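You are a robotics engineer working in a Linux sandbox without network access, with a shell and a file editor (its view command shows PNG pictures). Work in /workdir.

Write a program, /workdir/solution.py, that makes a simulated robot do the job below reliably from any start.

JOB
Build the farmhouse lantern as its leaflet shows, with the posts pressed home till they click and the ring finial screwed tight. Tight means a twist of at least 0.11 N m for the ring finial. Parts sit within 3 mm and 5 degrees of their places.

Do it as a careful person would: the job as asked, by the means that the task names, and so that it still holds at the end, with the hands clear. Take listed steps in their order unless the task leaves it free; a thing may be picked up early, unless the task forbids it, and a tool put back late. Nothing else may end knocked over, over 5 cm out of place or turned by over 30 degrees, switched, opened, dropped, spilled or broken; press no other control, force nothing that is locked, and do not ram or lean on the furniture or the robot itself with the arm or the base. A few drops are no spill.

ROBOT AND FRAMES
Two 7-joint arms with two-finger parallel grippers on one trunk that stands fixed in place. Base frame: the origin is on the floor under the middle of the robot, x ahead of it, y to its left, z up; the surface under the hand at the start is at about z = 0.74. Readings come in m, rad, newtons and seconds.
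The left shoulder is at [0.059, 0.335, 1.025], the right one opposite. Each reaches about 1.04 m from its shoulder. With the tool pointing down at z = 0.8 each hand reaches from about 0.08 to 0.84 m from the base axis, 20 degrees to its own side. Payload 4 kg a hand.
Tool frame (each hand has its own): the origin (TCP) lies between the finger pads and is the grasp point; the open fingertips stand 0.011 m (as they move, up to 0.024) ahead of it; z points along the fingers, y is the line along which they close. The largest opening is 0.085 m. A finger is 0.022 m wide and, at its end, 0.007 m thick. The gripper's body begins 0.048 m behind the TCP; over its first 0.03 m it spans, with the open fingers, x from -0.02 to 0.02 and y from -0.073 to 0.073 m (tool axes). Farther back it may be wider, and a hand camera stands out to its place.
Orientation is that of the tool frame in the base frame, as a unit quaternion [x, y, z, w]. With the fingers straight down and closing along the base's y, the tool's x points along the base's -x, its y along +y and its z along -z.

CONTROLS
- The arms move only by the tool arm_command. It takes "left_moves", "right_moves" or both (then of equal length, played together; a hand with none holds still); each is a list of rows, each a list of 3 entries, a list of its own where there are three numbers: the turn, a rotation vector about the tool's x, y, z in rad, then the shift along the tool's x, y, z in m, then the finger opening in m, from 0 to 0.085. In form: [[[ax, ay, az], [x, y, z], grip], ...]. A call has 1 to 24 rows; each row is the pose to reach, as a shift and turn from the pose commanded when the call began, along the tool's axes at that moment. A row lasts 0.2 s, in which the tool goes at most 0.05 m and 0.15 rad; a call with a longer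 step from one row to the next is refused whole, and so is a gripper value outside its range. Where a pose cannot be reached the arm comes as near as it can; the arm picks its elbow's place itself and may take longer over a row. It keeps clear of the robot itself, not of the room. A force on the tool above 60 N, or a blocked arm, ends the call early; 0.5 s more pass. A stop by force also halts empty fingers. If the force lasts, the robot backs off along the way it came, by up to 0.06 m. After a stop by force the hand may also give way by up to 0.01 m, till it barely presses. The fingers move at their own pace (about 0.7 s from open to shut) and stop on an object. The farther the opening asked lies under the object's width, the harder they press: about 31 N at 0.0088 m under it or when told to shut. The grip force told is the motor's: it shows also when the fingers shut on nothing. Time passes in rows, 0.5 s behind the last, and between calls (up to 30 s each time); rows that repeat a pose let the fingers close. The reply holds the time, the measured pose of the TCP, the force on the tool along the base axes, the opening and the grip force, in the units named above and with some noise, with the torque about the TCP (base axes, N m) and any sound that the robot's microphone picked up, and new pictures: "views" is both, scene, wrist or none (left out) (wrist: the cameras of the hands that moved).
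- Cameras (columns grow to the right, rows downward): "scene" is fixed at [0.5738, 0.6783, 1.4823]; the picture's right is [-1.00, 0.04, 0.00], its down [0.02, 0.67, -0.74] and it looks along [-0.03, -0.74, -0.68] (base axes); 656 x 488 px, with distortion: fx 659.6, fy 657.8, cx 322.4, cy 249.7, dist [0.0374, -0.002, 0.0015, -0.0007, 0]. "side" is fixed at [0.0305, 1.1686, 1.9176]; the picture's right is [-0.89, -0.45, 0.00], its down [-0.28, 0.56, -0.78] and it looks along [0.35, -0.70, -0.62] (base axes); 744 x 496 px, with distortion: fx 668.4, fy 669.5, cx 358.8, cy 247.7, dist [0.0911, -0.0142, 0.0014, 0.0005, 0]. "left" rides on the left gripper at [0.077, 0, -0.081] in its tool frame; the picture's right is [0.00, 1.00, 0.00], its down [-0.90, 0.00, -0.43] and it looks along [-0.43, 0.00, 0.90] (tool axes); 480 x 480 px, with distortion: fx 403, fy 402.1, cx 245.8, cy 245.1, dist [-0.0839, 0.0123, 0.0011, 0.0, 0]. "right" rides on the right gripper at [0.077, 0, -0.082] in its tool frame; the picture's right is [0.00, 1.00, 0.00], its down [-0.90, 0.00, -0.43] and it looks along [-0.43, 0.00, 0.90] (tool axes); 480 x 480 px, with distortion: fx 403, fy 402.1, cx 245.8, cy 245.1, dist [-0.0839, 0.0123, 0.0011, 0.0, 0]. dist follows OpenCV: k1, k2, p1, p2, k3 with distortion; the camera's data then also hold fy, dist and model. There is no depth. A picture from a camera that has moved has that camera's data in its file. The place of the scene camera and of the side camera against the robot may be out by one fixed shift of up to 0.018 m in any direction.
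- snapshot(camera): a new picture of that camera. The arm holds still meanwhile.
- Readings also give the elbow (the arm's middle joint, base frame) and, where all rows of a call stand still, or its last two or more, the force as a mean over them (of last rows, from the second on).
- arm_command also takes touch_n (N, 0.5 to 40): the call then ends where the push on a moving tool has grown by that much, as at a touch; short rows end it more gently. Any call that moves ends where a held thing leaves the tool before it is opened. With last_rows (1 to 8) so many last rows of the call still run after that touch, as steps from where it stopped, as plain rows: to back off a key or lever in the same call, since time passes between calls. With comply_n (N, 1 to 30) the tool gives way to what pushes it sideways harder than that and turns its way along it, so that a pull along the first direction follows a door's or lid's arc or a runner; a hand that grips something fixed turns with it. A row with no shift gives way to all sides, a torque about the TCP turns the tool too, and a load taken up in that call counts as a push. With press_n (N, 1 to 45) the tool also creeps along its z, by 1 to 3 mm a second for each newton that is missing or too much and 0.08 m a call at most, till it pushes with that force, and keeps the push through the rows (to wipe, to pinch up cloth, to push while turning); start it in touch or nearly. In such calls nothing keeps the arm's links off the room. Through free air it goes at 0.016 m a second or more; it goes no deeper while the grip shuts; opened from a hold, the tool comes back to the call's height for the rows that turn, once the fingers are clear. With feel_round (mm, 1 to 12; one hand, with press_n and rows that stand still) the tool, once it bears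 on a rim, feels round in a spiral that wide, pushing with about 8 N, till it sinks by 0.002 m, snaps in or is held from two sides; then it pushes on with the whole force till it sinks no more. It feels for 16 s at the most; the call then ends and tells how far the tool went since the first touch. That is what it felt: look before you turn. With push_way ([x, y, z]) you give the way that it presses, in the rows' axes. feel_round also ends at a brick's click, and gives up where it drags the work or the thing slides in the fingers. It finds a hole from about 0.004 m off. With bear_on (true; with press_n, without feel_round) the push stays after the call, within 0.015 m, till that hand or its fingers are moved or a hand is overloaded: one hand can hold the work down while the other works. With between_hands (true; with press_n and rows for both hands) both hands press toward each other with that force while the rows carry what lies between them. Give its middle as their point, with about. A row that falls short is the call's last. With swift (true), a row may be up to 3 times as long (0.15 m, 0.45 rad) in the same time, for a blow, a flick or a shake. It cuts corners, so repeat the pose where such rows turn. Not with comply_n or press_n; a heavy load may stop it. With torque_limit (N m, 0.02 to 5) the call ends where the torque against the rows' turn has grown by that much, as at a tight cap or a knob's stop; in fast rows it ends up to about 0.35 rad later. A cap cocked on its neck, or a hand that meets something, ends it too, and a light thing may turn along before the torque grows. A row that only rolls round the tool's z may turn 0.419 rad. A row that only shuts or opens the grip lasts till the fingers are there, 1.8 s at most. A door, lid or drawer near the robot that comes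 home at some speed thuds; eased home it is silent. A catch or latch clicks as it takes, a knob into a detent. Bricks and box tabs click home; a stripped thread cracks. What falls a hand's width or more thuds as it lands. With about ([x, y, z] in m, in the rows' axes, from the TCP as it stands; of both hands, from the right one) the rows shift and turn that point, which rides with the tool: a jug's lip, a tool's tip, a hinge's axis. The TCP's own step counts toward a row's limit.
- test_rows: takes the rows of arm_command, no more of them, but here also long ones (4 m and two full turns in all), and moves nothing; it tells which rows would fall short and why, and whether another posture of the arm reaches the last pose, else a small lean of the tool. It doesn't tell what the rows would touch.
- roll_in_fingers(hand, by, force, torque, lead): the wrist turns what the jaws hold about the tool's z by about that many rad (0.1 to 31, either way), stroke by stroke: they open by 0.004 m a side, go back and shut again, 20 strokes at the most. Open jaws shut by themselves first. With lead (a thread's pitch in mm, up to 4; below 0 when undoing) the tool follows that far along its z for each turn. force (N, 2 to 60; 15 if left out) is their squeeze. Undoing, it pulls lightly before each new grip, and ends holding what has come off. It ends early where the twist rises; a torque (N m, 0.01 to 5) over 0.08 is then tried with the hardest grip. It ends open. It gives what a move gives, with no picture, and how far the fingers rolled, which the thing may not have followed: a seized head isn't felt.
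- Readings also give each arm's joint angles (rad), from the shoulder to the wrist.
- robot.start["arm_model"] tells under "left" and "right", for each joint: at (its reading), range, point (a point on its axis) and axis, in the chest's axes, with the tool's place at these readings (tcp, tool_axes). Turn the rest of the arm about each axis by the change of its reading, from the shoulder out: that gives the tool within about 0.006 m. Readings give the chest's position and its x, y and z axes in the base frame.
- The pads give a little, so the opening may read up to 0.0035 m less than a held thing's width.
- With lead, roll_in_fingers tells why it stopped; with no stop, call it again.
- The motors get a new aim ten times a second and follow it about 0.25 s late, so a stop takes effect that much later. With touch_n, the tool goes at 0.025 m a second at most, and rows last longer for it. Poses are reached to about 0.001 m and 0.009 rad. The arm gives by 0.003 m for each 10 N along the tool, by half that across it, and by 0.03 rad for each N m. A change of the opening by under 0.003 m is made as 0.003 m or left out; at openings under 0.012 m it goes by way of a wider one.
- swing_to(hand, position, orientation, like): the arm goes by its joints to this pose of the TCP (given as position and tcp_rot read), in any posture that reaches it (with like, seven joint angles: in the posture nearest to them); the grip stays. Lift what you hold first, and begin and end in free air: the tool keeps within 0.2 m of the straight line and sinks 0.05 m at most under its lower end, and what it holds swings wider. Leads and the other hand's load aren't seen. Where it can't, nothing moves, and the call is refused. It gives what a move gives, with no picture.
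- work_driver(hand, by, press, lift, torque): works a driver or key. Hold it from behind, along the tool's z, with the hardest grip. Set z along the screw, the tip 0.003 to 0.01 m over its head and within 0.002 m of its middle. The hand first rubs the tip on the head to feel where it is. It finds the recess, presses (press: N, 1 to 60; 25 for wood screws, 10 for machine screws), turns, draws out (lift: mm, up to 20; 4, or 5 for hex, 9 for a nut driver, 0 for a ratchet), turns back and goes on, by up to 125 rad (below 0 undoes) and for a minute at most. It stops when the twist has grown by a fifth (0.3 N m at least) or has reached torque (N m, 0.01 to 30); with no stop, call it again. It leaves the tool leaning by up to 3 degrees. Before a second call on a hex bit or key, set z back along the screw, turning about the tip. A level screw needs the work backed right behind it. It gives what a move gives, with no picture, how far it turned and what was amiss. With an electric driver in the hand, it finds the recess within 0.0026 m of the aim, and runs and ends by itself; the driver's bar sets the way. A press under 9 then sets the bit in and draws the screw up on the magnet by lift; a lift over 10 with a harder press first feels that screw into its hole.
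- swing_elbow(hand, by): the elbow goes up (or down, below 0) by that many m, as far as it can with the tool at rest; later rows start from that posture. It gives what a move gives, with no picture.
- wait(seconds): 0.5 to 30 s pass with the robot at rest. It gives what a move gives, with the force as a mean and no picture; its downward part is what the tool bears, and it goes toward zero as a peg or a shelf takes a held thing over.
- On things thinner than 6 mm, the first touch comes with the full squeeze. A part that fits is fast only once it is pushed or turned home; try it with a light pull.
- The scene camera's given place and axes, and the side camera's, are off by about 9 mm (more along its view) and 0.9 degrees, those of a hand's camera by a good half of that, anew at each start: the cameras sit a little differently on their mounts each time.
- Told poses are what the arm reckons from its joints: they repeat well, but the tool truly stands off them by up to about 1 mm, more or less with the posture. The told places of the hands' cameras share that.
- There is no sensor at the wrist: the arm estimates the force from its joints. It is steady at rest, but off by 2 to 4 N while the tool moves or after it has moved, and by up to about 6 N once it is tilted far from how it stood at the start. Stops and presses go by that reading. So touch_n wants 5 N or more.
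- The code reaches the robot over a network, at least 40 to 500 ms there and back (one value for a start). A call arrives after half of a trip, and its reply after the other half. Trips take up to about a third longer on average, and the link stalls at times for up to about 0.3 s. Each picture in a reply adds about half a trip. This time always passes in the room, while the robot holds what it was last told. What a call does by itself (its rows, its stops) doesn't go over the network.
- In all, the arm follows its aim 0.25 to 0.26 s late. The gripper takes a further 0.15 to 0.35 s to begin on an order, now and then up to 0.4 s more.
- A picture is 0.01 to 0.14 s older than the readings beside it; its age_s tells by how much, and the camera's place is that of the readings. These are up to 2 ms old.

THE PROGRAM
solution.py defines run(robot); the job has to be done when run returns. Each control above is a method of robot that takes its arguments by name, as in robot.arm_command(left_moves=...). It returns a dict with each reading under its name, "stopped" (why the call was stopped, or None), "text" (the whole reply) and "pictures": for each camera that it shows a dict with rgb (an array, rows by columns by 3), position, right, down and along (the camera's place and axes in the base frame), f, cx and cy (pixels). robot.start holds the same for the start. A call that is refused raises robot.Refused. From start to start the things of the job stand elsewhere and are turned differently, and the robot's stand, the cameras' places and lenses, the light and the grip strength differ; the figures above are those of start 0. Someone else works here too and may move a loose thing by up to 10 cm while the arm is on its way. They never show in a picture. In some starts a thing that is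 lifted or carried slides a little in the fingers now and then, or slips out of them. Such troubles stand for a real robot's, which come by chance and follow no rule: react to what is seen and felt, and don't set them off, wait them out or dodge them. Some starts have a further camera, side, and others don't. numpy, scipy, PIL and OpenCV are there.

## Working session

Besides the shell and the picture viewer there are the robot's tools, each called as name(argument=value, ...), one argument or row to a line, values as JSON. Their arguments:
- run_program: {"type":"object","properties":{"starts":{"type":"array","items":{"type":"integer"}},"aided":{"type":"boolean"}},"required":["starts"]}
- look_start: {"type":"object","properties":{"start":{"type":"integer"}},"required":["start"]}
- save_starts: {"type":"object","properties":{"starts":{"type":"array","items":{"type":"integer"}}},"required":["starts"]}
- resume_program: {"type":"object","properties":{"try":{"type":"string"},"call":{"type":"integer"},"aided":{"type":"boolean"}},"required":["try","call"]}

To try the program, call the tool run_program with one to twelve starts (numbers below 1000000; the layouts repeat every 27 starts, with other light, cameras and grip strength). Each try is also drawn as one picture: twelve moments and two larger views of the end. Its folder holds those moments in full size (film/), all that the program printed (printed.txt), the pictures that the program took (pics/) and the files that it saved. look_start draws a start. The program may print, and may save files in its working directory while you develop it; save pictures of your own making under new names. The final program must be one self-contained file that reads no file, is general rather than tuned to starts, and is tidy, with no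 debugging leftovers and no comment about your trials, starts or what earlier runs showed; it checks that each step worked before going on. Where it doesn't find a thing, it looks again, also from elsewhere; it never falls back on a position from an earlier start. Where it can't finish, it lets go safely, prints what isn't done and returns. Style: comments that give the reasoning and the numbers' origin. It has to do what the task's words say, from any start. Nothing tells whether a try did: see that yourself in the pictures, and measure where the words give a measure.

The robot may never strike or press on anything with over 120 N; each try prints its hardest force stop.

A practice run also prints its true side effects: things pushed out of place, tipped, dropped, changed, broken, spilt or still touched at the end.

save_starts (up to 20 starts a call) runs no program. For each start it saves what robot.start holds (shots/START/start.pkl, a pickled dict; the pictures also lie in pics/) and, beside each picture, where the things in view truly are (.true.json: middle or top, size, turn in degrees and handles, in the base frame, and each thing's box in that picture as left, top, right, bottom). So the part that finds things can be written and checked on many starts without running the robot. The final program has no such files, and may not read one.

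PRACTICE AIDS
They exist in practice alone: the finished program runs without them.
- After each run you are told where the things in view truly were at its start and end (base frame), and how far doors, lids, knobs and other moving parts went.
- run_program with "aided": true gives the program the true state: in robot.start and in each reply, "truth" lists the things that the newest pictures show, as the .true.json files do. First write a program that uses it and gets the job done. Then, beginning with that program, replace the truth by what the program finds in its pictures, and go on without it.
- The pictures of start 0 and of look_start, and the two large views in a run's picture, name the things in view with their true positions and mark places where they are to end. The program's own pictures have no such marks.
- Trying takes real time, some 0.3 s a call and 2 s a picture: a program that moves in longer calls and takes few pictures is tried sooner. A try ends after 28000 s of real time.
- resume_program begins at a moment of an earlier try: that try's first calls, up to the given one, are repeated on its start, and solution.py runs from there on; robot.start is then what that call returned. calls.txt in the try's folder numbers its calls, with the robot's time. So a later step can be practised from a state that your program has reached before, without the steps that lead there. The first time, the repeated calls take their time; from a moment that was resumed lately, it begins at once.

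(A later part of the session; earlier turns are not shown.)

run_program(
  starts=[109,111,116,120,124,133],
  aided=true,
)

```text
start 109: the program ran to its end; ended at 1794 s after 847 calls; force stops 0; side effects: none; picture: runs/022_start109/film.png
truly, at the start (base frame, m): candle holder middle [0.571, -0.225, 0.762], turned 105.0 degrees; boxwood candle ring middle [0.68, -0.205, 0.757], turned -90.0 degrees; pillar candle middle [0.8, -0.019, 0.788], turned -154.0 degrees; cross panel middle [0.575, 0.305, 0.813], turned -90.0 degrees; cross panel middle [0.64, 0.305, 0.813], turned -90.0 degrees; cross panel middle [0.705, 0.305, 0.813], turned -90.0 degrees; cross panel middle [0.77, 0.305, 0.813], turned -90.0 degrees; top frame middle [0.828, -0.343, 0.758], turned -24.0 degrees; lantern roof middle [0.582, -0.399, 0.79], turned -127.0 degrees; roof disc middle [0.555, 0.103, 0.762], turned -90.0 degrees; corner post middle [0.575, 0.175, 0.83], turned -90.0 degrees; corner post middle [0.64, 0.175, 0.83], turned -90.0 degrees; corner post middle [0.705, 0.175, 0.83], turned -90.0 degrees; corner post middle [0.77, 0.175, 0.83], turned -90.0 degrees; ring finial middle [0.504, -0.137, 0.752], turned -140.0 degrees; lantern base middle [0.66, -0.015, 0.761], turned -90.0 degrees
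truly, at the end (base frame, m): candle holder middle [0.66, -0.017, 0.774], turned 125.0 degrees; boxwood candle ring middle [0.659, -0.018, 0.781], turned -61.0 degrees; pillar candle middle [0.66, -0.016, 0.804], turned 176.0 degrees; cross panel middle [0.712, -0.018, 0.837], turned -91.0 degrees; cross panel middle [0.66, 0.034, 0.837], turned -1.0 degrees; cross panel middle [0.66, -0.07, 0.837], turned -1.0 degrees; cross panel middle [0.608, -0.018, 0.837], turned -91.0 degrees; top frame middle [0.661, -0.018, 0.909], turned -1.0 degrees; lantern roof middle [0.662, -0.019, 0.949], turned -91.0 degrees; roof disc middle [0.661, -0.02, 0.978], turned -31.0 degrees; corner post middle [0.609, 0.035, 0.838], turned -90.0 degrees; corner post middle [0.608, -0.069, 0.838], turned -90.0 degrees; corner post middle [0.713, 0.034, 0.838], turned -91.0 degrees; corner post middle [0.712, -0.07, 0.838], turned -91.0 degrees; ring finial middle [0.662, -0.019, 1.01], turned 86.0 degrees
mishaps 8 | [842 1775s] Not done: ring finial, and the steps after it.

start 111: the program ran to its end; ended at 1533 s after 673 calls; force stops 0; side effects: none; picture: runs/022_start111/film.png
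truly, at the start (base frame, m): candle holder middle [0.534, -0.233, 0.762], turned 167.0 degrees; boxwood candle ring middle [0.63, -0.205, 0.757], turned -90.0 degrees; pillar candle middle [0.742, -0.148, 0.788], turned -173.0 degrees; cross panel middle [0.525, 0.305, 0.813], turned -90.0 degrees; cross panel middle [0.59, 0.305, 0.813], turned -90.0 degrees; cross panel middle [0.655, 0.305, 0.813], turned -90.0 degrees; cross panel middle [0.72, 0.305, 0.813], turned -90.0 degrees; top frame middle [0.68, -0.389, 0.76], turned 6.0 degrees; lantern roof middle [0.45, -0.355, 0.788], turned -78.0 degrees; roof disc middle [0.505, 0.103, 0.762], turned -90.0 degrees; corner post middle [0.525, 0.175, 0.83], turned -90.0 degrees; corner post middle [0.59, 0.175, 0.83], turned -90.0 degrees; corner post middle [0.655, 0.175, 0.83], turned -90.0 degrees; corner post middle [0.72, 0.175, 0.83], turned -90.0 degrees; ring finial middle [0.572, -0.315, 0.756], turned 121.0 degrees; lantern base middle [0.61, -0.015, 0.761], turned -90.0 degrees
truly, at the end (base frame, m): candle holder middle [0.611, -0.014, 0.774], turned -178.0 degrees; boxwood candle ring middle [0.61, -0.015, 0.781], turned -74.0 degrees; pillar candle middle [0.611, -0.014, 0.804], turned -160.0 degrees; cross panel middle [0.663, -0.015, 0.837], turned 90.0 degrees; cross panel middle [0.611, 0.038, 0.837], turned 0.0 degrees; cross panel middle [0.559, -0.015, 0.837], turned -90.0 degrees; cross panel middle [0.611, -0.067, 0.837], turned 0.0 degrees; top frame middle [0.611, -0.014, 0.909], turned 0.0 degrees; lantern roof middle [0.619, -0.061, 0.957], turned 134.0 degrees; roof disc middle [0.62, -0.061, 0.986], turned -166.0 degrees; corner post middle [0.559, 0.037, 0.838], turned -89.0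 degrees; corner post middle [0.663, 0.038, 0.838], turned -89.0 degrees; corner post middle [0.559, -0.067, 0.838], turned -90.0 degrees; corner post middle [0.663, -0.066, 0.838], turned -90.0 degrees; ring finial middle [0.619, -0.061, 1.022], turned 180.0 degrees
mishaps 8 | [672 1509s] Not done: ring finial, and the steps after it.

start 116: the program ran to its end; ended at 1952 s after 917 calls; force stops 1, the hardest at 60 N; side effects: none; picture: runs/022_start116/film.png
truly, at the start (base frame, m): candle holder middle [0.534, -0.291, 0.762], turned -114.0 degrees; boxwood candle ring middle [0.742, -0.256, 0.757], turned 116.0 degrees; pillar candle middle [0.802, -0.103, 0.788], turned -150.0 degrees; cross panel middle [0.575, 0.255, 0.813], turned -90.0 degrees; cross panel middle [0.64, 0.255, 0.813], turned -90.0 degrees; cross panel middle [0.705, 0.255, 0.813], turned -90.0 degrees; cross panel middle [0.77, 0.255, 0.813], turned -90.0 degrees; top frame middle [0.795, -0.441, 0.759], turned -16.0 degrees; lantern roof middle [0.595, -0.42, 0.79], turned 144.0 degrees; roof disc middle [0.555, 0.053, 0.762], turned -90.0 degrees; corner post middle [0.575, 0.125, 0.83], turned -90.0 degrees; corner post middle [0.64, 0.125, 0.83], turned -90.0 degrees; corner post middle [0.705, 0.125, 0.83], turned -90.0 degrees; corner post middle [0.77, 0.125, 0.83], turned -90.0 degrees; ring finial middle [0.59, -0.18, 0.756], turned -18.0 degrees; lantern base middle [0.66, -0.065, 0.761], turned -90.0 degrees
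truly, at the end (base frame, m): candle holder middle [0.659, -0.067, 0.774], turned -83.0 degrees; boxwood candle ring middle [0.66, -0.067, 0.781], turned 132.0 degrees; pillar candle middle [0.659, -0.067, 0.804], turned -134.0 degrees; cross panel middle [0.712, -0.067, 0.837], turned -90.0 degrees; cross panel middle [0.659, -0.015, 0.837], turned 0.0 degrees; cross panel middle [0.659, -0.12, 0.837], turned 0.0 degrees; cross panel middle [0.607, -0.068, 0.837], turned -90.0 degrees; top frame middle [0.66, -0.068, 0.909], turned 1.0 degrees; lantern roof middle [0.66, -0.068, 0.949], turned -178.0 degrees; roof disc middle [0.659, -0.068, 0.978], turned -133.0 degrees; corner post middle [0.608, -0.015, 0.838], turned -89.0 degrees; corner post middle [0.608, -0.119, 0.838], turned -90.0 degrees; corner post middle [0.712, -0.015, 0.838], turned -90.0 degrees; corner post middle [0.712, -0.119, 0.838], turned -90.0 degrees; ring finial middle [0.66, -0.068, 1.01], turned 98.0 degrees
mishaps 9 | [912 1933s] Not done: ring finial, and the steps after it.

start 120: the program ran to its end; ended at 1372 s after 626 calls; force stops 0; side effects: none; picture: runs/022_start120/film.png
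truly, at the start (base frame, m): candle holder middle [0.51, -0.081, 0.761], turned -102.0 degrees; boxwood candle ring middle [0.673, -0.154, 0.757], turned -173.0 degrees; pillar candle middle [0.77, -0.129, 0.788], turned -85.0 degrees; cross panel middle [0.575, 0.305, 0.813], turned -90.0 degrees; cross panel middle [0.64, 0.305, 0.813], turned -90.0 degrees; cross panel middle [0.705, 0.305, 0.813], turned -90.0 degrees; cross panel middle [0.77, 0.305, 0.813], turned -90.0 degrees; top frame middle [0.734, -0.42, 0.759], turned 82.0 degrees; lantern roof middle [0.54, -0.313, 0.79], turned 54.0 degrees; roof disc middle [0.555, 0.103, 0.762], turned -90.0 degrees; corner post middle [0.575, 0.175, 0.83], turned -90.0 degrees; corner post middle [0.64, 0.175, 0.83], turned -90.0 degrees; corner post middle [0.705, 0.175, 0.83], turned -90.0 degrees; corner post middle [0.77, 0.175, 0.83], turned -90.0 degrees; ring finial middle [0.646, 0.107, 0.756], turned -114.0 degrees; lantern base middle [0.66, -0.015, 0.761], turned -90.0 degrees
truly, at the end (base frame, m): candle holder middle [0.661, -0.015, 0.774], turned -59.0 degrees; boxwood candle ring middle [0.66, -0.015, 0.781], turned -172.0 degrees; pillar candle middle [0.661, -0.015, 0.804], turned -72.0 degrees; cross panel middle [0.712, -0.015, 0.837], turned -90.0 degrees; cross panel middle [0.66, 0.037, 0.837], turned 0.0 degrees; cross panel middle [0.66, -0.067, 0.837], turned 0.0 degrees; cross panel middle [0.608, -0.016, 0.837], turned -90.0 degrees; top frame middle [0.66, -0.015, 0.909], turned -180.0 degrees; lantern roof middle [0.66, -0.015, 0.949], turned 90.0 degrees; roof disc middle [0.661, -0.015, 0.978], turned -30.0 degrees; corner post middle [0.608, 0.037, 0.838], turned -90.0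 degrees; corner post middle [0.608, -0.067, 0.838], turned -90.0 degrees; corner post middle [0.712, 0.037, 0.838], turned -90.0 degrees; ring finial middle [0.646, 0.107, 0.756], turned -114.0 degrees
mishaps 11 | [624 1366s] Not done: ring finial, and the steps after it.

start 124: the program ran to its end; ended at 1890 s after 912 calls; force stops 0; side effects: none; picture: runs/022_start124/film.png
truly, at the start (base frame, m): candle holder middle [0.508, -0.075, 0.76], turned -124.0 degrees; boxwood candle ring middle [0.68, -0.1, 0.757], turned 170.0 degrees; pillar candle middle [0.799, -0.02, 0.788], turned 132.0 degrees; cross panel middle [0.575, 0.355, 0.813], turned -90.0 degrees; cross panel middle [0.64, 0.355, 0.813], turned -90.0 degrees; cross panel middle [0.705, 0.355, 0.813], turned -90.0 degrees; cross panel middle [0.77, 0.355, 0.813], turned -90.0 degrees; top frame middle [0.815, -0.319, 0.759], turned -59.0 degrees; lantern roof middle [0.534, -0.291, 0.79], turned -180.0 degrees; roof disc middle [0.555, 0.153, 0.762], turned -90.0 degrees; corner post middle [0.575, 0.225, 0.83], turned -90.0 degrees; corner post middle [0.64, 0.225, 0.83], turned -90.0 degrees; corner post middle [0.705, 0.225, 0.83], turned -90.0 degrees; corner post middle [0.77, 0.225, 0.83], turned -90.0 degrees; ring finial middle [0.538, 0.225, 0.776], turned 87.0 degrees; lantern base middle [0.66, 0.035, 0.761], turned -90.0 degrees
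truly, at the end (base frame, m): candle holder middle [0.658, 0.035, 0.774], turned 161.0 degrees; boxwood candle ring middle [0.658, 0.033, 0.781], turned 170.0 degrees; pillar candle middle [0.657, 0.035, 0.804], turned 120.0 degrees; cross panel middle [0.71, 0.034, 0.837], turned 90.0 degrees; cross panel middle [0.658, 0.086, 0.837], turned 180.0 degrees; cross panel middle [0.657, -0.019, 0.837], turned 180.0 degrees; cross panel middle [0.606, 0.034, 0.837], turned 90.0 degrees; top frame middle [0.658, 0.035, 0.909], turned -90.0 degrees; lantern roof middle [0.657, 0.035, 0.949], turned 90.0 degrees; roof disc middle [0.657, 0.035, 0.978], turned -120.0 degrees; corner post middle [0.711, 0.086, 0.838], turned -90.0 degrees; corner post middle [0.607, 0.086, 0.838], turned -90.0 degrees; corner post middle [0.71, -0.018, 0.838], turned -90.0 degrees; corner post middle [0.606, -0.018, 0.838], turned -90.0 degrees; ring finial middle [0.657, 0.035, 1.01], turned 100.0 degrees
mishaps 9 | [909 1873s] The lantern is built.

start 133: the program ran to its end; ended at 1315 s after 668 calls; force stops 0; side effects: none; picture: runs/022_start133/film.png
truly, at the start (base frame, m): candle holder middle [0.52, -0.305, 0.762], turned -90.0 degrees; boxwood candle ring middle [0.643, -0.253, 0.757], turned -96.0 degrees; pillar candle middle [0.749, -0.128, 0.788], turned -152.0 degrees; cross panel middle [0.525, 0.205, 0.813], turned -90.0 degrees; cross panel middle [0.59, 0.205, 0.813], turned -90.0 degrees; cross panel middle [0.655, 0.205, 0.813], turned -90.0 degrees; cross panel middle [0.72, 0.205, 0.813], turned -90.0 degrees; top frame middle [0.713, -0.501, 0.76], turned -14.0 degrees; lantern roof middle [0.477, -0.437, 0.79], turned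 -157.0 degrees; roof disc middle [0.505, 0.003, 0.762], turned -90.0 degrees; corner post middle [0.525, 0.075, 0.83], turned -90.0 degrees; corner post middle [0.59, 0.075, 0.83], turned -90.0 degrees; corner post middle [0.655, 0.075, 0.83], turned -90.0 degrees; corner post middle [0.72, 0.075, 0.83], turned -90.0 degrees; ring finial middle [0.71, -0.375, 0.76], turned -23.0 degrees; lantern base middle [0.61, -0.115, 0.761], turned -90.0 degrees
truly, at the end (base frame, m): candle holder middle [0.61, -0.115, 0.774], turned -78.0 degrees; boxwood candle ring middle [0.61, -0.116, 0.781], turned -82.0 degrees; pillar candle middle [0.61, -0.114, 0.804], turned -152.0 degrees; cross panel middle [0.662, -0.114, 0.837], turned -90.0 degrees; cross panel middle [0.558, -0.115, 0.837], turned -90.0 degrees; cross panel middle [0.61, -0.063, 0.837], turned 0.0 degrees; cross panel middle [0.61, -0.167, 0.837], turned 0.0 degrees; top frame middle [0.611, -0.115, 0.909], turned 1.0 degrees; lantern roof middle [0.611, -0.115, 0.949], turned -178.0 degrees; roof disc middle [0.61, -0.115, 0.978], turned -135.0 degrees; corner post middle [0.558, -0.063, 0.838], turned -90.0 degrees; corner post middle [0.558, -0.167, 0.838], turned -90.0 degrees; corner post middle [0.662, -0.063, 0.838], turned -90.0 degrees; corner post middle [0.662, -0.167, 0.838], turned -90.0 degrees; ring finial middle [0.611, -0.115, 1.01], turned 123.0 degrees
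mishaps 2 | [665 1299s] The lantern is built.
```

```bash
cd /workdir; for r in 109 111 116 120 124 133; do echo == $r; grep -v "      " runs/022_start$r/log.txt | grep -v "done: [a-qs-z]" | cut -c1-140; done
```

```text
== 109
[456 773s] done: roof
[571 1003s] ring finial: the fingers didn't shut on the ring
[599 1091s] ring finial: the fingers didn't shut on the ring
[702 1325s] ring finial: the fingers didn't shut on the ring
[730 1416s] ring finial: the fingers didn't shut on the ring
[758 1506s] ring finial: the fingers didn't shut on the ring
[786 1596s] ring finial: the fingers didn't shut on the ring
[814 1685s] ring finial: the fingers didn't shut on the ring
[842 1775s] ring finial: the fingers didn't shut on the ring
[842 1775s] Not done: ring finial, and the steps after it.
== 111
[475 873s] done: roof
[519 972s] ring finial: stopped (right hand): the held thing left the tool; the commanded pose is now the measured one
[625 1224s] ring finial: the finial isn't tight
[634 1238s] ring finial: stopped in row 4 (right hand): the held thing left the tool; the commanded pose is now the measured one
[644 1290s] ring finial: the lantern is not to be seen
[651 1344s] ring finial: the lantern is not to be seen
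[658 1400s] ring finial: the lantern is not to be seen
[665 1455s] ring finial: the lantern is not to be seen
[672 1509s] ring finial: the lantern is not to be seen
[672 1509s] Not done: ring finial, and the steps after it.
== 116
[401 696s] panel 3: the panel doesn't go in
[545 942s] done: roof
[589 1038s] ring finial: stopped in row 1 (right hand): the force on the tool passed its limit at 60 N (the readings are from after the stop
[743 1378s] ring finial: the fingers didn't shut on the ring
[772 1478s] ring finial: the fingers didn't shut on the ring
[800 1570s] ring finial: the fingers didn't shut on the ring
[828 1661s] ring finial: the fingers didn't shut on the ring
[856 1752s] ring finial: the fingers didn't shut on the ring
[884 1843s] ring finial: the fingers didn't shut on the ring
[912 1933s] ring finial: the fingers didn't shut on the ring
[912 1933s] Not done: ring finial, and the steps after it.
== 120
[141 322s] making room round the base: the ring finial can't be put on a bare spot
[153 359s] making room round the base: the ring finial can't be put on a bare spot
[165 396s] making room round the base: the ring finial can't be put on a bare spot
[497 999s] done: roof
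[536 1084s] ring finial: the ring finial can't be put on a bare spot
[548 1121s] ring finial: the ring finial can't be put on a bare spot
[562 1167s] ring finial: the ring finial can't be put on a bare spot
[574 1204s] ring finial: the ring finial can't be put on a bare spot
[586 1242s] ring finial: the ring finial can't be put on a bare spot
[600 1290s] ring finial: the ring finial can't be put on a bare spot
[612 1327s] ring finial: the ring finial can't be put on a bare spot
[624 1366s] ring finial: the ring finial can't be put on a bare spot
[624 1366s] Not done: ring finial, and the steps after it.
== 124
[74 189s] candle holder: the candle holder doesn't sit right
[126 308s] candle holder: arm_command was refused: row 1 steps farther than a row can; nothing moved
[193 444s] wreath: the wreath is no longer where it was
[259 605s] candle: the candle is no longer where it was
[276 656s] candle: the candle is no longer where it was
[289 700s] candle: the candle is no longer where it was
[302 743s] candle: the candle is no longer where it was
[315 786s] candle: the candle is no longer where it was
[727 1505s] done: roof
[909 1873s] done: ring finial
[909 1873s] The lantern is built.
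== 133
[441 816s] done: roof
[537 1001s] ring finial: the finial doesn't stand on the stud
[665 1299s] done: ring finial
[665 1299s] The lantern is built.
```

```bash
cd /workdir; dev/lg 022_start133 470 670 190
```

```text
[472 877s] gauge_free disc True agree 0.66 lantern 0.95 base [-0.02 -0.03 -0.34  0.  ] error [-1.45 -0.01 -0.    0.2   0.2   0.72] vs truth [ 0.1 -0.2 -0.3] tilt 1.5/0
[472 877s] done: disc
[475 889s] approach right take lean 0 cam -111 at [ 0.71 -0.38  0.77] | leave lean 99 cam -135 at [ 0.6  -0.13  1.02]
[475 889s] viewpoint left lean 75 cam -40 at [ 0.5  -0.02  1.07] 1.4s
[479 900s] refine ring finial edges 0.89 colour [0.82 1.  ] moved [ 5.63  2.1   0.52  0.    2.11 -2.45] vs truth [ 0.6  1.4 -3.8] tilt 93.2/89
[481 902s] refine ring finial edges 0.82 colour [0.83 1.  ] moved [-5.63 -0.48 -0.36  0.07 -1.75 -0.06] vs truth [ 0.9  1.5 -4.7] tilt 98.8/89
[483 905s] refine ring finial edges 0.81 colour [0.79 1.  ] moved [ 7.79  0.66  0.35 -0.25  1.07  0.11] vs truth [ 0.7  1.3 -2.1] tilt 91.0/89
[486 909s] take width 42.9 in hand [ 0.    0.26  0.   -0.15  0.    1.38]
[500 929s] swing_to right False posture off [ 0.03 -0.    0.05 -0.   -0.   -0.03 -0.02] pose [ 0.08  0.03 -0.04 -0.12  0.36 -0.16]
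[502 929s] gauge_held ring finial agree 0.78 lantern 0.91 slid [ 0.19  2.11 -0.87  0.66 -0.06 -1.52] base [0.16 0.27 1.2  0.53] 2.4s
[502 929s] align feet [ 0.66 -0.48 32.68] turn [ 2.39 -0.96  0.  ] vs truth [-0.2  0.2 -0.4] tilt 2.6/3
[508 936s] gauge_held ring finial agree 0.78 lantern 0.89 slid [-0.    0.18 -0.48  0.04 -0.02 -0.17] base [0.   0.   0.11 0.28] 2.3s
[508 936s] align feet [-0.32 -0.41  5.54] turn [ 0.39 -0.32  0.  ] vs truth [ 0.7 -0.2 -1.3] tilt 0.5/1
[511 942s] sink feet [ 0.1  -0.17  0.28] turn [ 0.2   0.28 -0.  ]
[515 946s] gauge_free ring finial True agree 0.86 lantern 0.89 base [ 0.01  0.54  0.22 -0.53] error [ 0.04 -0.01 -0.    0.17  0.11  0.64] to go 6.74 yaw -45 vs truth [ 0.9  0.5 -0.7] tilt 0.
[520 963s] approach right take lean 0 cam -45 at [ 0.61 -0.11  1.03] | leave lean 0 cam -45 at [ 0.61 -0.11  1.03]
[520 963s] viewpoint left lean 95 cam 120 at [0.53 0.03 1.02] 0.7s
[524 976s] roll -180  -> False at -97 z 1028.4 F [ 0.  -0.1 -1.4] M [0.16 0.06 0.1 ] open 60.3
[526 976s] gauge_free ring finial True agree 0.82 lantern 0.91 base [ 0.02 -0.31 -1.    0.33] error [-0.04  0.77 -0.   -0.28  0.1   1.24] to go 7.34 yaw -45 vs truth [ 0.3 -0.7  0.2] tilt 0.
[529 981s] press 7 at [ 608.8 -115.6 1028. ] F [-0.4 -0.3  6.3] M [0.02 0.18 0.09]
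[530 987s] roll 120 {'press_n': 7, 'torque_limit': 0.3} -> False at 13 z 1027.5 F [ 0.1 -0.1  6. ] M [-0.2   0.21  0.09] open 6.8
[531 992s] roll 87 {'press_n': 7, 'torque_limit': 0.3} -> False at 93 z 1027.3 F [-1.   0.6  7. ] M [-0.24  0.07 -0.09] open 6.8
[532 993s] roll 7 {'press_n': 7, 'torque_limit': 0.3} -> False at 99 z 1027.2 F [-0.9  0.2  7.7] M [-0.23  0.06  0.06] open 6.8
[533 995s] press 7 at [ 609.5 -116.  1027.2] F [-1.2  0.2  6.2] M [-0.18  0.04  0.05]
[535 1001s] roll -180  -> False at -62 z 1021.6 F [ 0.5 -0.8  0. ] M [0.12 0.21 0.05] open 60.1
[537 1001s] gauge_free ring finial False agree 0.34 lantern 0.89 base [-0.04 -0.05 -0.49 -0.43] error [ 0.25 -0.73 -0.    0.31 -0.01  0.69] to go 6.79 yaw 119 vs truth [ 0.3 -0.7 -0.3] tilt 
[537 1001s] ring finial: the finial doesn't stand on the stud
[547 1037s] follow_lantern True vs truth [ 0.1 -0.2 -0.2] tilt 0.0/0 13.1s
[547 1037s] gauge_free ring finial True agree 0.32 lantern 0.88 base [ 0.04  0.22 -0.07 -0.06] error [ 0.35 -0.1  -0.    0.07  0.32  0.04] to go 6.14 yaw -79 vs truth [ 0.3 -0.8 -1. ] tilt 0
[549 1062s] approach right take lean 0 cam 101 at [ 0.61 -0.12  1.03] | leave lean 0 cam 101 at [ 0.61 -0.12  1.03]
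[549 1062s] viewpoint left lean 95 cam 180 at [ 0.37 -0.11  1.04] 0.7s
[555 1079s] gauge_free ring finial True agree 0.74 lantern 0.91 base [-0.1  -0.3  -0.28 -0.24] error [ 0.01  0.81  0.   -0.15  0.02  0.48] to go 6.58 yaw -78 vs truth [ 0.1 -1.1 -0.8] tilt 0
[558 1084s] press 7 at [ 609.6 -115.7 1027.3] F [-0.2  0.3  7.4] M [-0.03  0.22  0.08]
[559 1090s] roll 120 {'press_n': 7, 'torque_limit': 0.3} -> False at 31 z 1027.0 F [0.6 0.3 8.8] M [-0.15  0.41  0.01] open 6.8
[560 1094s] roll 69 {'press_n': 7, 'torque_limit': 0.3} -> False at 95 z 1027.0 F [0.8 0.2 7. ] M [-0.13  0.46  0.  ] open 6.8
[561 1095s] roll 5 {'press_n': 7, 'torque_limit': 0.3} -> False at 100 z 1026.9 F [0.1 0.6 6.3] M [-0.15  0.34  0.03] open 6.8
[562 1097s] press 7 at [ 609.7 -115.7 1026.9] F [-0.1  0.6  7.7] M [-0.17  0.35  0.04]
[564 1103s] roll -180  -> False at -47 z 1021.1 F [ 0.6  0.3 -1.1] M [-0.1   0.08  0.03] open 60.3
[566 1103s] gauge_free ring finial True agree 0.44 lantern 0.90 base [0.01 0.39 0.18 0.09] error [-1.45 -1.47  0.    0.37 -0.28  0.  ] to go 6.09 yaw 100 vs truth [-0.6 -1.1 -0.2] tilt 2.1/0
[569 1108s] press 7 at [ 610.1 -115.3 1027.4] F [-1.5 -0.6  7.2] M [-0.12  0.08  0.11]
[570 1113s] roll 120 {'press_n': 7, 'torque_limit': 0.3} -> False at 51 z 1026.9 F [-0.8 -0.4  6.8] M [0.08 0.13 0.08] open 6.8
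[571 1116s] roll 49 {'press_n': 7, 'torque_limit': 0.3} -> False at 96 z 1026.8 F [-1.1 -0.8  5.6] M [-0.02  0.08  0.17] open 6.8
[572 1117s] roll 4 {'press_n': 7, 'torque_limit': 0.3} -> False at 100 z 1026.9 F [-1.  -1.2  8.1] M [-0.09  0.08  0.22] open 6.8
[573 1119s] press 7 at [ 610.4 -115.4 1026.9] F [0.  0.1 6.6] M [-0.1   0.03  0.21]
[575 1124s] roll -180  -> False at -65 z 1020.3 F [ 0.8  0.5 -2.1] M [-0.07  0.15  0.17] open 60.1
[577 1124s] gauge_free ring finial True agree 0.43 lantern 0.91 base [0.04 0.21 0.01 0.15] error [ 1.16 -2.06 -0.    0.06  0.44  0.  ] to go 6.03 yaw -60 vs truth [-0.3  0.3 -0.1] tilt 2.4/0
[580 1130s] press 7 at [ 609.9 -115.4 1027.2] F [-0.4  0.2  6.7] M [-0.13  0.11  0.06]
[581 1136s] roll 120 {'press_n': 7, 'torque_limit': 0.3} -> False at 32 z 1026.8 F [-0.6 -0.9  5.5] M [0.06 0.15 0.01] open 6.8
[582 1140s] roll 68 {'press_n': 7, 'torque_limit': 0.3} -> False at 94 z 1026.6 F [ 1.4 -1.   7.4] M [-0.04  0.38  0.07] open 6.8
[583 1141s] roll 6 {'press_n': 7, 'torque_limit': 0.3} -> False at 100 z 1026.5 F [0.7 0.1 6.8] M [-0.08  0.36  0.16] open 6.8
[584 1143s] press 7 at [ 610.  -115.6 1026.5] F [0.6 0.  6.9] M [-0.06  0.32  0.16]
[586 1148s] roll -180  -> False at -65 z 1019.6 F [-0.2  0.3 -0.1] M [-0.1   0.12  0.06] open 59.5
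[588 1148s] gauge_free ring finial True agree 0.44 lantern 0.91 base [-0.02 -0.11 -0.18 -0.11] error [ 0.22  1.21 -0.    0.26 -0.16  0.  ] to go 5.48 yaw 121 vs truth [-0.4 -0.2  0.2] tilt 1
[591 1154s] press 7 at [ 609.7 -115.6 1026.6] F [ 1.1 -0.3  6.5] M [-0.06  0.36  0.18]
[592 1159s] roll 120 {'press_n': 7, 'torque_limit': 0.3} -> False at 32 z 1026.2 F [ 0.8 -0.6  6.2] M [0.07 0.29 0.17] open 6.8
[593 1163s] roll 68 {'press_n': 7, 'torque_limit': 0.3} -> False at 94 z 1026.1 F [-1.  -0.4  7.5] M [0.   0.21 0.06] open 6.8
[594 1164s] roll 6 {'press_n': 7, 'torque_limit': 0.3} -> False at 100 z 1026.0 F [-1.   0.5  6.3] M [-0.08  0.2   0.1 ] open 6.8
[595 1166s] press 7 at [ 609.8 -116.  1026. ] F [-0.9  0.4  6.5] M [-0.08  0.22  0.1 ]
[597 1171s] roll -180  -> False at -65 z 1020.1 F [ 0.1 -1.3 -2.3] M [0.15 0.19 0.18] open 60.3
[599 1171s] gauge_free ring finial True agree 0.44 lantern 0.91 base [ 0.03 -0.1   0.37 -0.2 ] error [ 1.19 -2.05 -0.    0.31  0.47  0.  ] to go 4.75 yaw -59 vs truth [ 0.2 -0.1 -0.7] tilt 2
[602 1178s] roll 179  -> False at 88 z 1025.8 F [ 0.5  0.  -0.5] M [0.13 0.08 0.03] open 12.0
[604 1184s] roll -180  -> False at -80 z 1026.7 F [ 0.9 -0.6 -0.9] M [ 0.16  0.27 -0.01] open 60.1
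[606 1184s] gauge_free ring finial True agree 0.46 lantern 0.93 base [-0.1   0.07  0.2   0.22] error [-0.1  -3.45 -0.    0.1  -0.08  0.  ] to go 3.47 yaw 144 vs truth [ 1.  -1.5 -0.8] tilt 3
[609 1192s] roll 200  -> False at 87 z 1025.0 F [ 2.9  1.7 -1.2] M [0.05 0.32 0.17] open 12.0
[611 1197s] roll -180  -> False at -80 z 1025.2 F [ 0.1  0.7 -0.4] M [-0.08  0.17  0.06] open 60.1
[613 1197s] gauge_free ring finial True agree 0.47 lantern 0.92 base [ 0.01 -0.06 -0.21  0.02] error [-1.15  0.42 -0.    0.02 -0.01  0.  ] to go 3.19 yaw -36 vs truth [ 0.3 -0.4 -1. ] tilt 1
[616 1204s] roll 200  -> False at 87 z 1024.8 F [ 1.2  0.2 -1.3] M [ 0.08  0.24 -0.06] open 12.0
[618 1210s] roll -180  -> False at -80 z 1024.9 F [ 1.  -0.4 -0.8] M [ 0.06  0.25 -0.14] open 60.3
[620 1210s] gauge_free ring finial True agree 0.82 lantern 0.92 base [-0.07  0.56 -0.57  0.3 ] error [-0.04 -0.03 -0.   -0.   -0.05  0.  ] to go 2.84 yaw 138 vs truth [ 0.4 -1.  -0.1] tilt 0
[623 1217s] roll 193  -> False at 88 z 1024.3 F [ 0.2 -0.6 -2.1] M [ 0.19  0.1  -0.02] open 12.7
[625 1222s] roll -180  -> False at -80 z 1024.4 F [ 0.2 -0.1 -1.2] M [0.07 0.09 0.05] open 60.1
[627 1222s] gauge_free ring finial True agree 0.82 lantern 0.90 base [-0.   -0.29  0.47 -0.22] error [ 0.    0.21  0.   -0.12  0.03  0.  ] to go 2.38 yaw -40 vs truth [ 0.  -0.5 -0.8] tilt 0
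[630 1230s] roll 194  -> False at 88 z 1024.0 F [ 0.7  0.3 -2.4] M [0.02 0.12 0.08] open 12.5
[632 1235s] roll -180  -> False at -80 z 1023.9 F [ 0.2 -0.6 -2.8] M [0.15 0.11 0.05] open 60.1
[634 1235s] gauge_free ring finial True agree 0.84 lantern 0.88 base [0.01 0.55 0.09 0.04] error [-0.04 -0.09  0.    0.15 -0.08  0.  ] to go 1.94 yaw 140 vs truth [ 0.5 -0.4 -0.2] tilt 0.1/0
[637 1241s] press 25 at [ 610.6 -115.7 1022.2] F [ 1.1 -1.4 24.2] M [-0.19  0.41 -0.03]
[638 1247s] roll 120 {'press_n': 25, 'torque_limit': 0.3} -> False at 18 z 1021.6 F [-3.5 -2.3 25.2] M [0.07 0.56 0.12] open 6.8
[639 1251s] roll 82 {'press_n': 25, 'torque_limit': 0.3} -> False at 93 z 1021.3 F [-2.1  0.5 24.6] M [-0.27  0.41  0.05] open 6.8
[640 1252s] roll 7 {'press_n': 25, 'torque_limit': 0.3} -> False at 99 z 1021.3 F [-3.   0.5 23.8] M [-0.08  0.4   0.1 ] open 6.8
[641 1254s] press 7 at [ 610.5 -114.7 1021.3] F [-1.   2.   6.3] M [0.04 0.16 0.09]
[643 1260s] roll -180  -> False at -68 z 1015.3 F [ 0.2  1.  -1.3] M [-0.15  0.16 -0.01] open 60.1
[645 1260s] gauge_free ring finial True agree 0.42 lantern 0.90 base [-0.02 -0.25 -0.06 -0.02] error [ 0.33 -2.05  0.   -0.41  0.37  0.  ] to go 2.61 yaw -54 vs truth [-1.3  1.   0.5] tilt 2
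[648 1265s] press 25 at [ 610.4 -114.8 1021.5] F [-0.8 -1.6 24.3] M [-0.17  0.34  0.03]
[649 1271s] roll 120 {'press_n': 25, 'torque_limit': 0.3} -> False at 28 z 1020.9 F [-2.1 -0.6 24.2] M [-0.45 -0.02  0.01] open 6.8
[650 1276s] arm_command right stopped in row 15 (right hand): the torque grew by  F [0.6, 0.5, -1.8]
[650 1276s] roll 72 {'press_n': 25, 'torque_limit': 0.3} -> True at 91 z 1020.8 F [ 0.6  0.5 -1.8] M [-0.17  0.46  0.06] open 6.8
[651 1278s] press 7 at [ 611.2 -115.8 1020.8] F [0.2 0.  6.7] M [-0.18  0.6   0.08]
[653 1283s] roll -180  -> False at -76 z 1014.7 F [ 0.2  0.  -1.9] M [0.07 0.03 0.02] open 60.3
[655 1283s] gauge_free ring finial True agree 0.43 lantern 0.89 base [-0.07  0.4  -0.06 -0.14] error [-0.93  2.41  0.    0.07 -0.4   0.  ] to go 1.86 yaw 132 vs truth [-1.   0.2  0.6] tilt 2
[658 1289s] press 25 at [ 610.4 -114.8 1021. ] F [-1.6 -2.1 24.1] M [-0.21  0.28  0.06]
[659 1291s] arm_command right stopped in row 6 (right hand): the torque grew by   F [-0.4, -0.4, -1.0]
[659 1291s] roll 30 {'press_n': 25, 'torque_limit': 0.3} -> True at -81 z 1021.1 F [-0.4 -0.4 -1. ] M [0.02 0.   0.18] open 7.3
[660 1293s] press 7 at [ 610.3 -114.9 1021. ] F [-1.9 -0.8  6.2] M [0.08 0.09 0.19]
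[663 1295s] gauge_free ring finial True agree 0.81 lantern 0.92 base [ 0.54 -0.3   0.25  0.24] error [ 0.06 -0.88 -0.    0.15 -0.02  0.  ] to go 0.97 yaw 123 vs truth [-0.5 -0.4 -0. ] tilt 0
[665 1299s] done: ring finial
[665 1299s] The lantern is built.
```

```bash
cd /workdir; dev/lg 022_start109 495 740 170 | grep -v "roll [0-9] \|viewpoint"
```

```text
[496 858s] refine ring finial edges 0.91 colour [0.69 1.  ] moved [-1.39  0.13  0.77 -0.13 -0.32 -0.19] vs truth [ 1.8 -1.4 -1.7] tilt 110.7/111
[498 861s] refine ring finial edges 0.84 colour [0.63 1.  ] moved [-0.31 -0.08  0.18 -0.07 -0.17 -0.47] vs truth [ 1.9 -1.8 -1.6] tilt 111.1/111
[500 866s] take width 42.9 in hand [0.   0.07 0.   0.25 0.   1.87]
[514 884s] swing_to right False posture off [-0.31  0.06 -0.42 -0.01  0.08  0.03  0.31] pose [ 0.29  0.04  0.05 -0.04 -0.1   0.16]
[516 884s] gauge_held ring finial agree 0.76 lantern 0.92 slid [-0.82  1.23  1.41 -0.24 -0.29 -0.7 ] base [-0.15  1.69  0.11  0.1 ] 2.2s
[516 884s] align feet [-0.6   1.69 32.58] turn [ 1.37  1.55 -0.  ] vs truth [ 1.2  0.5 -1.1] tilt 2.1/3
[522 891s] gauge_held ring finial agree 0.79 lantern 0.88 slid [-0.69  0.36  0.96  0.12 -0.27 -0.3 ] base [-0.05 -0.08  0.02  0.41] 2.3s
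[522 891s] align feet [-0.74  0.72  5.62] turn [0.52 1.18 0.  ] vs truth [ 1.2  0.  -0.6] tilt 1.3/2
[525 897s] sink feet [0.15 0.94 0.52] turn [ 0.57 -0.01 -0.  ]
[529 901s] gauge_free ring finial True agree 0.87 lantern 0.88 base [ 0.    0.08  1.07 -0.41] error [ 0.09  0.02 -0.    0.07 -0.04  0.8 ] to go 6.90 yaw -62 vs truth [ 1.
[533 916s] approach right take lean 4 cam -62 at [ 0.66 -0.01  1.03] | leave lean 0 cam -62 at [ 0.66 -0.01  1.03]
[539 937s] roll -180  -> False at -87 z 1026.1 F [-3.2  0.4  0.2] M [-0.04 -0.67  0.1 ] open 60.8
[541 937s] gauge_free ring finial True agree 0.71 lantern 0.86 base [ 0.11 -0.88 -1.91 -0.9 ] error [-0.07  0.05  0.    0.02  0.01  0.86] to go 6.96 yaw -62 vs truth [ 0.
[544 942s] press 7 at [ 658.   -17.6 1029.8] F [-2.5  0.5  7. ] M [-0.21  0.01  0.08]
[545 948s] roll 120 {'press_n': 7, 'torque_limit': 0.3} -> False at 31 z 1027.4 F [-4.6 -1.6  7.6] M [-0.1  -0.47  0.18] open 7.0
[546 951s] roll 69 {'press_n': 7, 'torque_limit': 0.3} -> False at 98 z 1029.1 F [-2.5 -0.5  6.9] M [-0.32  0.06  0.15] open 7.0
[547 953s] press 7 at [ 658.3  -18.4 1029.1] F [-2.5 -0.5  7.1] M [-0.36  0.06  0.17]
[549 959s] roll -180  -> False at -79 z 1025.4 F [-2.1  1.2  1.1] M [-0.08 -0.39  0.08] open 59.7
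[551 959s] gauge_free ring finial True agree 0.69 lantern 0.86 base [-0.28 -0.2  -0.49  1.65] error [ 0.02  0.06  0.    0.1  -0.17  0.59] to go 6.69 yaw 110 vs truth [ 0.
[554 964s] press 7 at [ 655.8  -18.5 1028.8] F [-2.   1.5  7. ] M [-0.3  -0.09 -0.01]
[555 974s] roll 120 {'press_n': 7, 'torque_limit': 0.3} -> False at 39 z 1026.7 F [-2.  -1.5  6.4] M [-0.27 -0.56  0.06] open 7.0
[556 977s] roll 61 {'press_n': 7, 'torque_limit': 0.3} -> False at 99 z 1028.0 F [-2.1  0.9  6.2] M [-0.46 -0.31  0.21] open 7.0
[557 979s] press 7 at [ 656.1  -19.4 1027.8] F [-2.1  1.   7.4] M [-0.49 -0.23  0.21]
[559 985s] roll -180  -> False at -79 z 1021.0 F [-2.1 -0.8  0.1] M [ 0.27 -0.52  0.06] open 60.5
[561 985s] gauge_free ring finial True agree 0.70 lantern 0.87 base [-0.16 -0.47  0.41 -0.72] error [-0.08  0.29 -0.   -0.07  0.02  0.  ] to go 6.09 yaw -72 vs truth [ 0.
[564 990s] press 7 at [ 656.7  -18.6 1028.4] F [-2.6  0.3  6.4] M [-0.04 -0.05 -0.11]
[565 996s] arm_command right stopped in row 12 (right hand): the torque grew by  F [-1.1, -0.4, 1.0]
[565 996s] roll 120 {'press_n': 7, 'torque_limit': 0.3} -> True at -24 z 1026.8 F [-1.1 -0.4  1. ] M [ 0.2  -0.29  0.19] open 6.6
[566 997s] press 7 at [ 657.3  -18.7 1026.8] F [0.3 0.1 6.8] M [ 0.16 -0.16  0.21]
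[569 999s] gauge_free ring finial True agree 0.71 lantern 0.87 base [-0.14 -0.07 -0.16 -0.17] error [-0.02 -0.74 -0.    0.1   0.11 -0.  ] to go 5.50 yaw -127 vs truth [ 0
[571 1003s] ring finial: the fingers didn't shut on the ring
[581 1037s] follow_lantern True vs truth [ 1.1 -0.3 -1. ] tilt 0.0/0 16.2s
[583 1060s] approach right take lean 4 cam 53 at [ 0.66 -0.02  1.03] | leave lean 1 cam 53 at [ 0.66 -0.02  1.03]
[589 1076s] gauge_free ring finial True agree 0.66 lantern 0.90 base [ 0.23 -0.4   0.05  0.25] error [-0.06  0.03 -0.   -0.06  0.05 -0.  ] to go 5.80 yaw -128 vs truth [-
[592 1082s] press 7 at [ 658.6  -18.2 1026.6] F [-0.7  0.7  7.5] M [ 0.32 -0.07 -0.09]
[593 1084s] arm_command right stopped in row 3 (right hand): the torque grew by   F [-1.7, 0.9, 0.7]
[593 1084s] roll 120 {'press_n': 7, 'torque_limit': 0.3} -> True at -13 z 1026.2 F [-1.7  0.9  0.7] M [ 0.17 -0.5   0.06] open 6.6
[594 1085s] press 7 at [ 658.8  -18.7 1026.1] F [-1.1  0.6  6.6] M [ 0.14 -0.39  0.07]
[597 1087s] gauge_free ring finial True agree 0.68 lantern 0.89 base [ 0.01 -0.37 -0.04 -0.38] error [-0.09  0.33 -0.   -0.05 -0.02  0.  ] to go 5.77 yaw -140 vs truth [-
[599 1091s] ring finial: the fingers didn't shut on the ring
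[609 1125s] follow_lantern True vs truth [ 1.  -0.  -0.8] tilt 0.0/0 16.0s
[611 1148s] approach right take lean 4 cam 41 at [ 0.66 -0.02  1.03] | leave lean 0 cam 41 at [ 0.66 -0.02  1.03]
[617 1164s] gauge_free ring finial True agree 0.77 lantern 0.88 base [-0.02 -0.39 -0.26 -0.09] error [-0.05  0.15 -0.   -0.06  0.02  0.  ] to go 5.72 yaw -139 vs truth [ 
[620 1170s] press 7 at [ 658.6  -18.7 1026.9] F [-0.5  0.7  7.2] M [ 0.09 -0.18  0.15]
[621 1175s] roll 114 {'press_n': 7, 'torque_limit': 0.3} -> False at 98 z 1027.4 F [-2.7  0.8  7.5] M [-0.48 -0.15  0.14] open 7.0
[622 1177s] press 7 at [ 656.6  -20.2 1027.3] F [-2.7  1.   7.7] M [-0.45 -0.15  0.14]
[624 1183s] roll -180  -> False at -77 z 1022.6 F [-2.4  1.3 -0.2] M [-0.13 -0.35  0.09] open 60.1
[626 1183s] gauge_free ring finial True agree 0.80 lantern 0.87 base [ 0.15  0.51 -0.54  0.31] error [ 0.09 -0.18 -0.    0.17  0.01  0.  ] to go 5.86 yaw 107 vs truth [ 0
[629 1189s] press 7 at [ 656.5  -19.7 1028.4] F [-0.5 -1.2  6.2] M [0.22 0.21 0.11]
[630 1194s] roll 120 {'press_n': 7, 'torque_limit': 0.3} -> False at 41 z 1026.7 F [-2.  -1.5  6.6] M [-0.25 -0.36  0.15] open 7.0
[631 1197s] roll 59 {'press_n': 7, 'torque_limit': 0.3} -> False at 99 z 1028.0 F [-2.4  0.9  6.6] M [-0.46 -0.1   0.06] open 7.0
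[632 1199s] press 7 at [ 656.6  -20.2 1027.9] F [-2.6  0.7  6.6] M [-0.37 -0.01  0.05]
[634 1206s] roll -180  -> False at -78 z 1021.8 F [-1.1 -0.2 -1.9] M [ 0.15 -0.19  0.21] open 60.1
[636 1206s] gauge_free ring finial True agree 0.80 lantern 0.87 base [-0.05 -0.38  0.64 -0.39] error [-0.16 -0.28 -0.   -0.1  -0.06  0.  ] to go 5.27 yaw -72 vs truth [-0
[639 1213s] roll 179  -> False at 97 z 1026.9 F [-1.3  0.8 -3.5] M [ 0.22 -0.49  0.18] open 12.1
[641 1218s] roll -180  -> False at -81 z 1026.4 F [-2.6  0.1 -0.2] M [ 0.04 -0.38  0.25] open 60.5
[643 1218s] gauge_free ring finial True agree 0.84 lantern 0.86 base [ 0.09 -0.04 -0.38  0.2 ] error [ 0.15  0.95 -0.   -0.05  0.01  0.  ] to go 4.68 yaw 119 vs truth [ 0
[646 1226s] roll 191  -> False at 98 z 1024.9 F [ 0.4 -0.3  0.3] M [ 0.34 -0.17  0.11] open 12.5
[648 1231s] roll -180  -> False at -79 z 1024.3 F [-1.4 -2.  -1.8] M [ 0.34 -0.31  0.16] open 60.5
[650 1231s] gauge_free ring finial True agree 0.84 lantern 0.86 base [-0.04 -0.11  0.3  -0.61] error [-0.16 -1.15 -0.    0.01 -0.05  0.  ] to go 4.21 yaw -61 vs truth [-0
[653 1239s] roll 190  -> False at 97 z 1024.8 F [-1.4  1.1 -1. ] M [ 0.07 -0.44  0.12] open 12.1
[655 1244s] roll -180  -> False at -80 z 1024.2 F [-1.9  1.1 -0.8] M [-0.16 -0.32  0.16] open 60.1
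[657 1244s] gauge_free ring finial True agree 0.85 lantern 0.86 base [-0.12  0.03  0.42  0.09] error [ 0.06  1.05  0.   -0.01 -0.01  0.  ] to go 3.73 yaw 119 vs truth [-0
[660 1252s] roll 190  -> False at 97 z 1024.1 F [-3.1  0.4  0.1] M [-0.03 -0.41  0.12] open 11.7
[662 1257s] roll -180  -> False at -80 z 1023.5 F [-0.8 -0.8 -0.5] M [ 0.24 -0.28  0.17] open 60.5
[664 1257s] gauge_free ring finial True agree 0.82 lantern 0.86 base [ 0.    0.13 -0.61  0.4 ] error [-0.07 -1.07  0.    0.05 -0.03  0.  ] to go 3.19 yaw -62 vs truth [-0
[667 1264s] roll 188  -> False at 96 z 1024.0 F [-1.6  1.1 -0.6] M [ 0.08 -0.43  0.04] open 12.1
[669 1270s] roll -180  -> False at -81 z 1022.6 F [-2.6  0.4 -1.4] M [-0.06 -0.48  0.08] open 60.1
[671 1270s] gauge_free ring finial True agree 0.86 lantern 0.86 base [ 0.11 -0.09  0.2  -0.53] error [ 0.06  1.32  0.   -0.06  0.03  0.  ] to go 2.64 yaw 119 vs truth [-0
[674 1278s] roll 190  -> False at 97 z 1023.2 F [-2.8  0.2 -0.3] M [ 0.18 -0.61  0.04] open 12.1
[676 1283s] roll -180  -> False at -81 z 1022.4 F [-3.9 -0.6 -0.9] M [ 0.21 -0.71  0.13] open 60.8
[678 1283s] gauge_free ring finial True agree 0.85 lantern 0.85 base [ 0.08 -0.07  0.38  0.31] error [-0.09 -1.04  0.    0.01 -0.05  0.  ] to go 2.19 yaw -61 vs truth [-0
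[681 1290s] roll 191  -> False at 97 z 1022.5 F [-1.8 -1.3 -1. ] M [ 0.13 -0.4   0.17] open 12.5
[683 1296s] roll -180  -> False at -79 z 1022.7 F [-3.5  2.1  0.1] M [-0.18 -0.55  0.12] open 60.5
[685 1296s] gauge_free ring finial True agree 0.85 lantern 0.85 base [-0.05 -0.11 -0.46  0.6 ] error [ 0.14  1.01  0.   -0.01  0.05  0.  ] to go 1.72 yaw 120 vs truth [-0
[688 1304s] roll 190  -> False at 96 z 1022.6 F [-1.6  0.4  0.4] M [ 0.1  -0.31  0.18] open 13.3
[690 1310s] roll -180  -> False at -81 z 1023.1 F [-3.2 -1.4 -1.3] M [ 0.33 -0.58  0.09] open 60.1
[692 1310s] gauge_free ring finial True agree 0.43 lantern 0.85 base [ 0.04  0.07  0.08 -0.24] error [ 0.51 -0.41  0.    0.08  0.15  0.  ] to go 1.18 yaw -54 vs truth [-0
[695 1315s] press 25 at [ 659.   -18.  1021.8] F [ 1.3  0.2 23.9] M [-0.24  0.25  0.13]
[696 1317s] arm_command right stopped in row 5 (right hand): the torque grew by   F [-2.4, 3.1, 2.3]
[696 1317s] roll 120 {'press_n': 25, 'torque_limit': 0.3} -> True at -74 z 1022.8 F [-2.4  3.1  2.3] M [-0.47  0.18  0.02] open 7.0
[697 1319s] press 7 at [ 656.8  -18.7 1022.7] F [-1.3  3.4  7.2] M [-0.53  0.3  -0.01]
[700 1322s] gauge_free ring finial True agree 0.82 lantern 0.86 base [ 0.21  0.02 -0.52  0.04] error [ 0.05  0.09  0.    0.09  0.05 -0.  ] to go 1.03 yaw -77 vs truth [-0
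[702 1325s] ring finial: the fingers didn't shut on the ring
[712 1362s] follow_lantern True vs truth [ 1.4 -0.2 -0.6] tilt 0.0/0 15.8s
[714 1384s] approach right take lean 3 cam 103 at [ 0.66 -0.02  1.02] | leave lean 0 cam 103 at [ 0.66 -0.02  1.02]
[720 1401s] gauge_free ring finial True agree 0.75 lantern 0.93 base [-0.16 -0.31 -0.02 -0.27] error [-0.    0.13 -0.   -0.07  0.03  0.  ] to go 1.31 yaw -78 vs truth [-0
[723 1406s] press 25 at [ 660.6  -18.7 1021.4] F [ 2.2  0.9 22.6] M [-0.25  0.3   0.21]
[724 1408s] arm_command right stopped in row 3 (right hand): the torque grew by   F [-4.1, 0.3, 2.1]
[724 1408s] roll 120 {'press_n': 25, 'torque_limit': 0.3} -> True at -69 z 1022.7 F [-4.1  0.3  2.1] M [ 0.03 -0.02  0.1 ] open 7.0
[725 1410s] press 7 at [ 658.1  -19.4 1022.6] F [-3.7  0.6  6.5] M [-0.02  0.08  0.08]
[728 1412s] gauge_free ring finial True agree 0.82 lantern 0.93 base [-0.05 -0.56 -0.2   0.03] error [-0.06  0.1  -0.   -0.05  0.01  0.  ] to go 1.29 yaw -85 vs truth [-0
[730 1416s] ring finial: the fingers didn't shut on the ring
[740 1453s] follow_lantern True vs truth [ 1.5 -0.2 -0.8] tilt 0.0/0 15.2s
```

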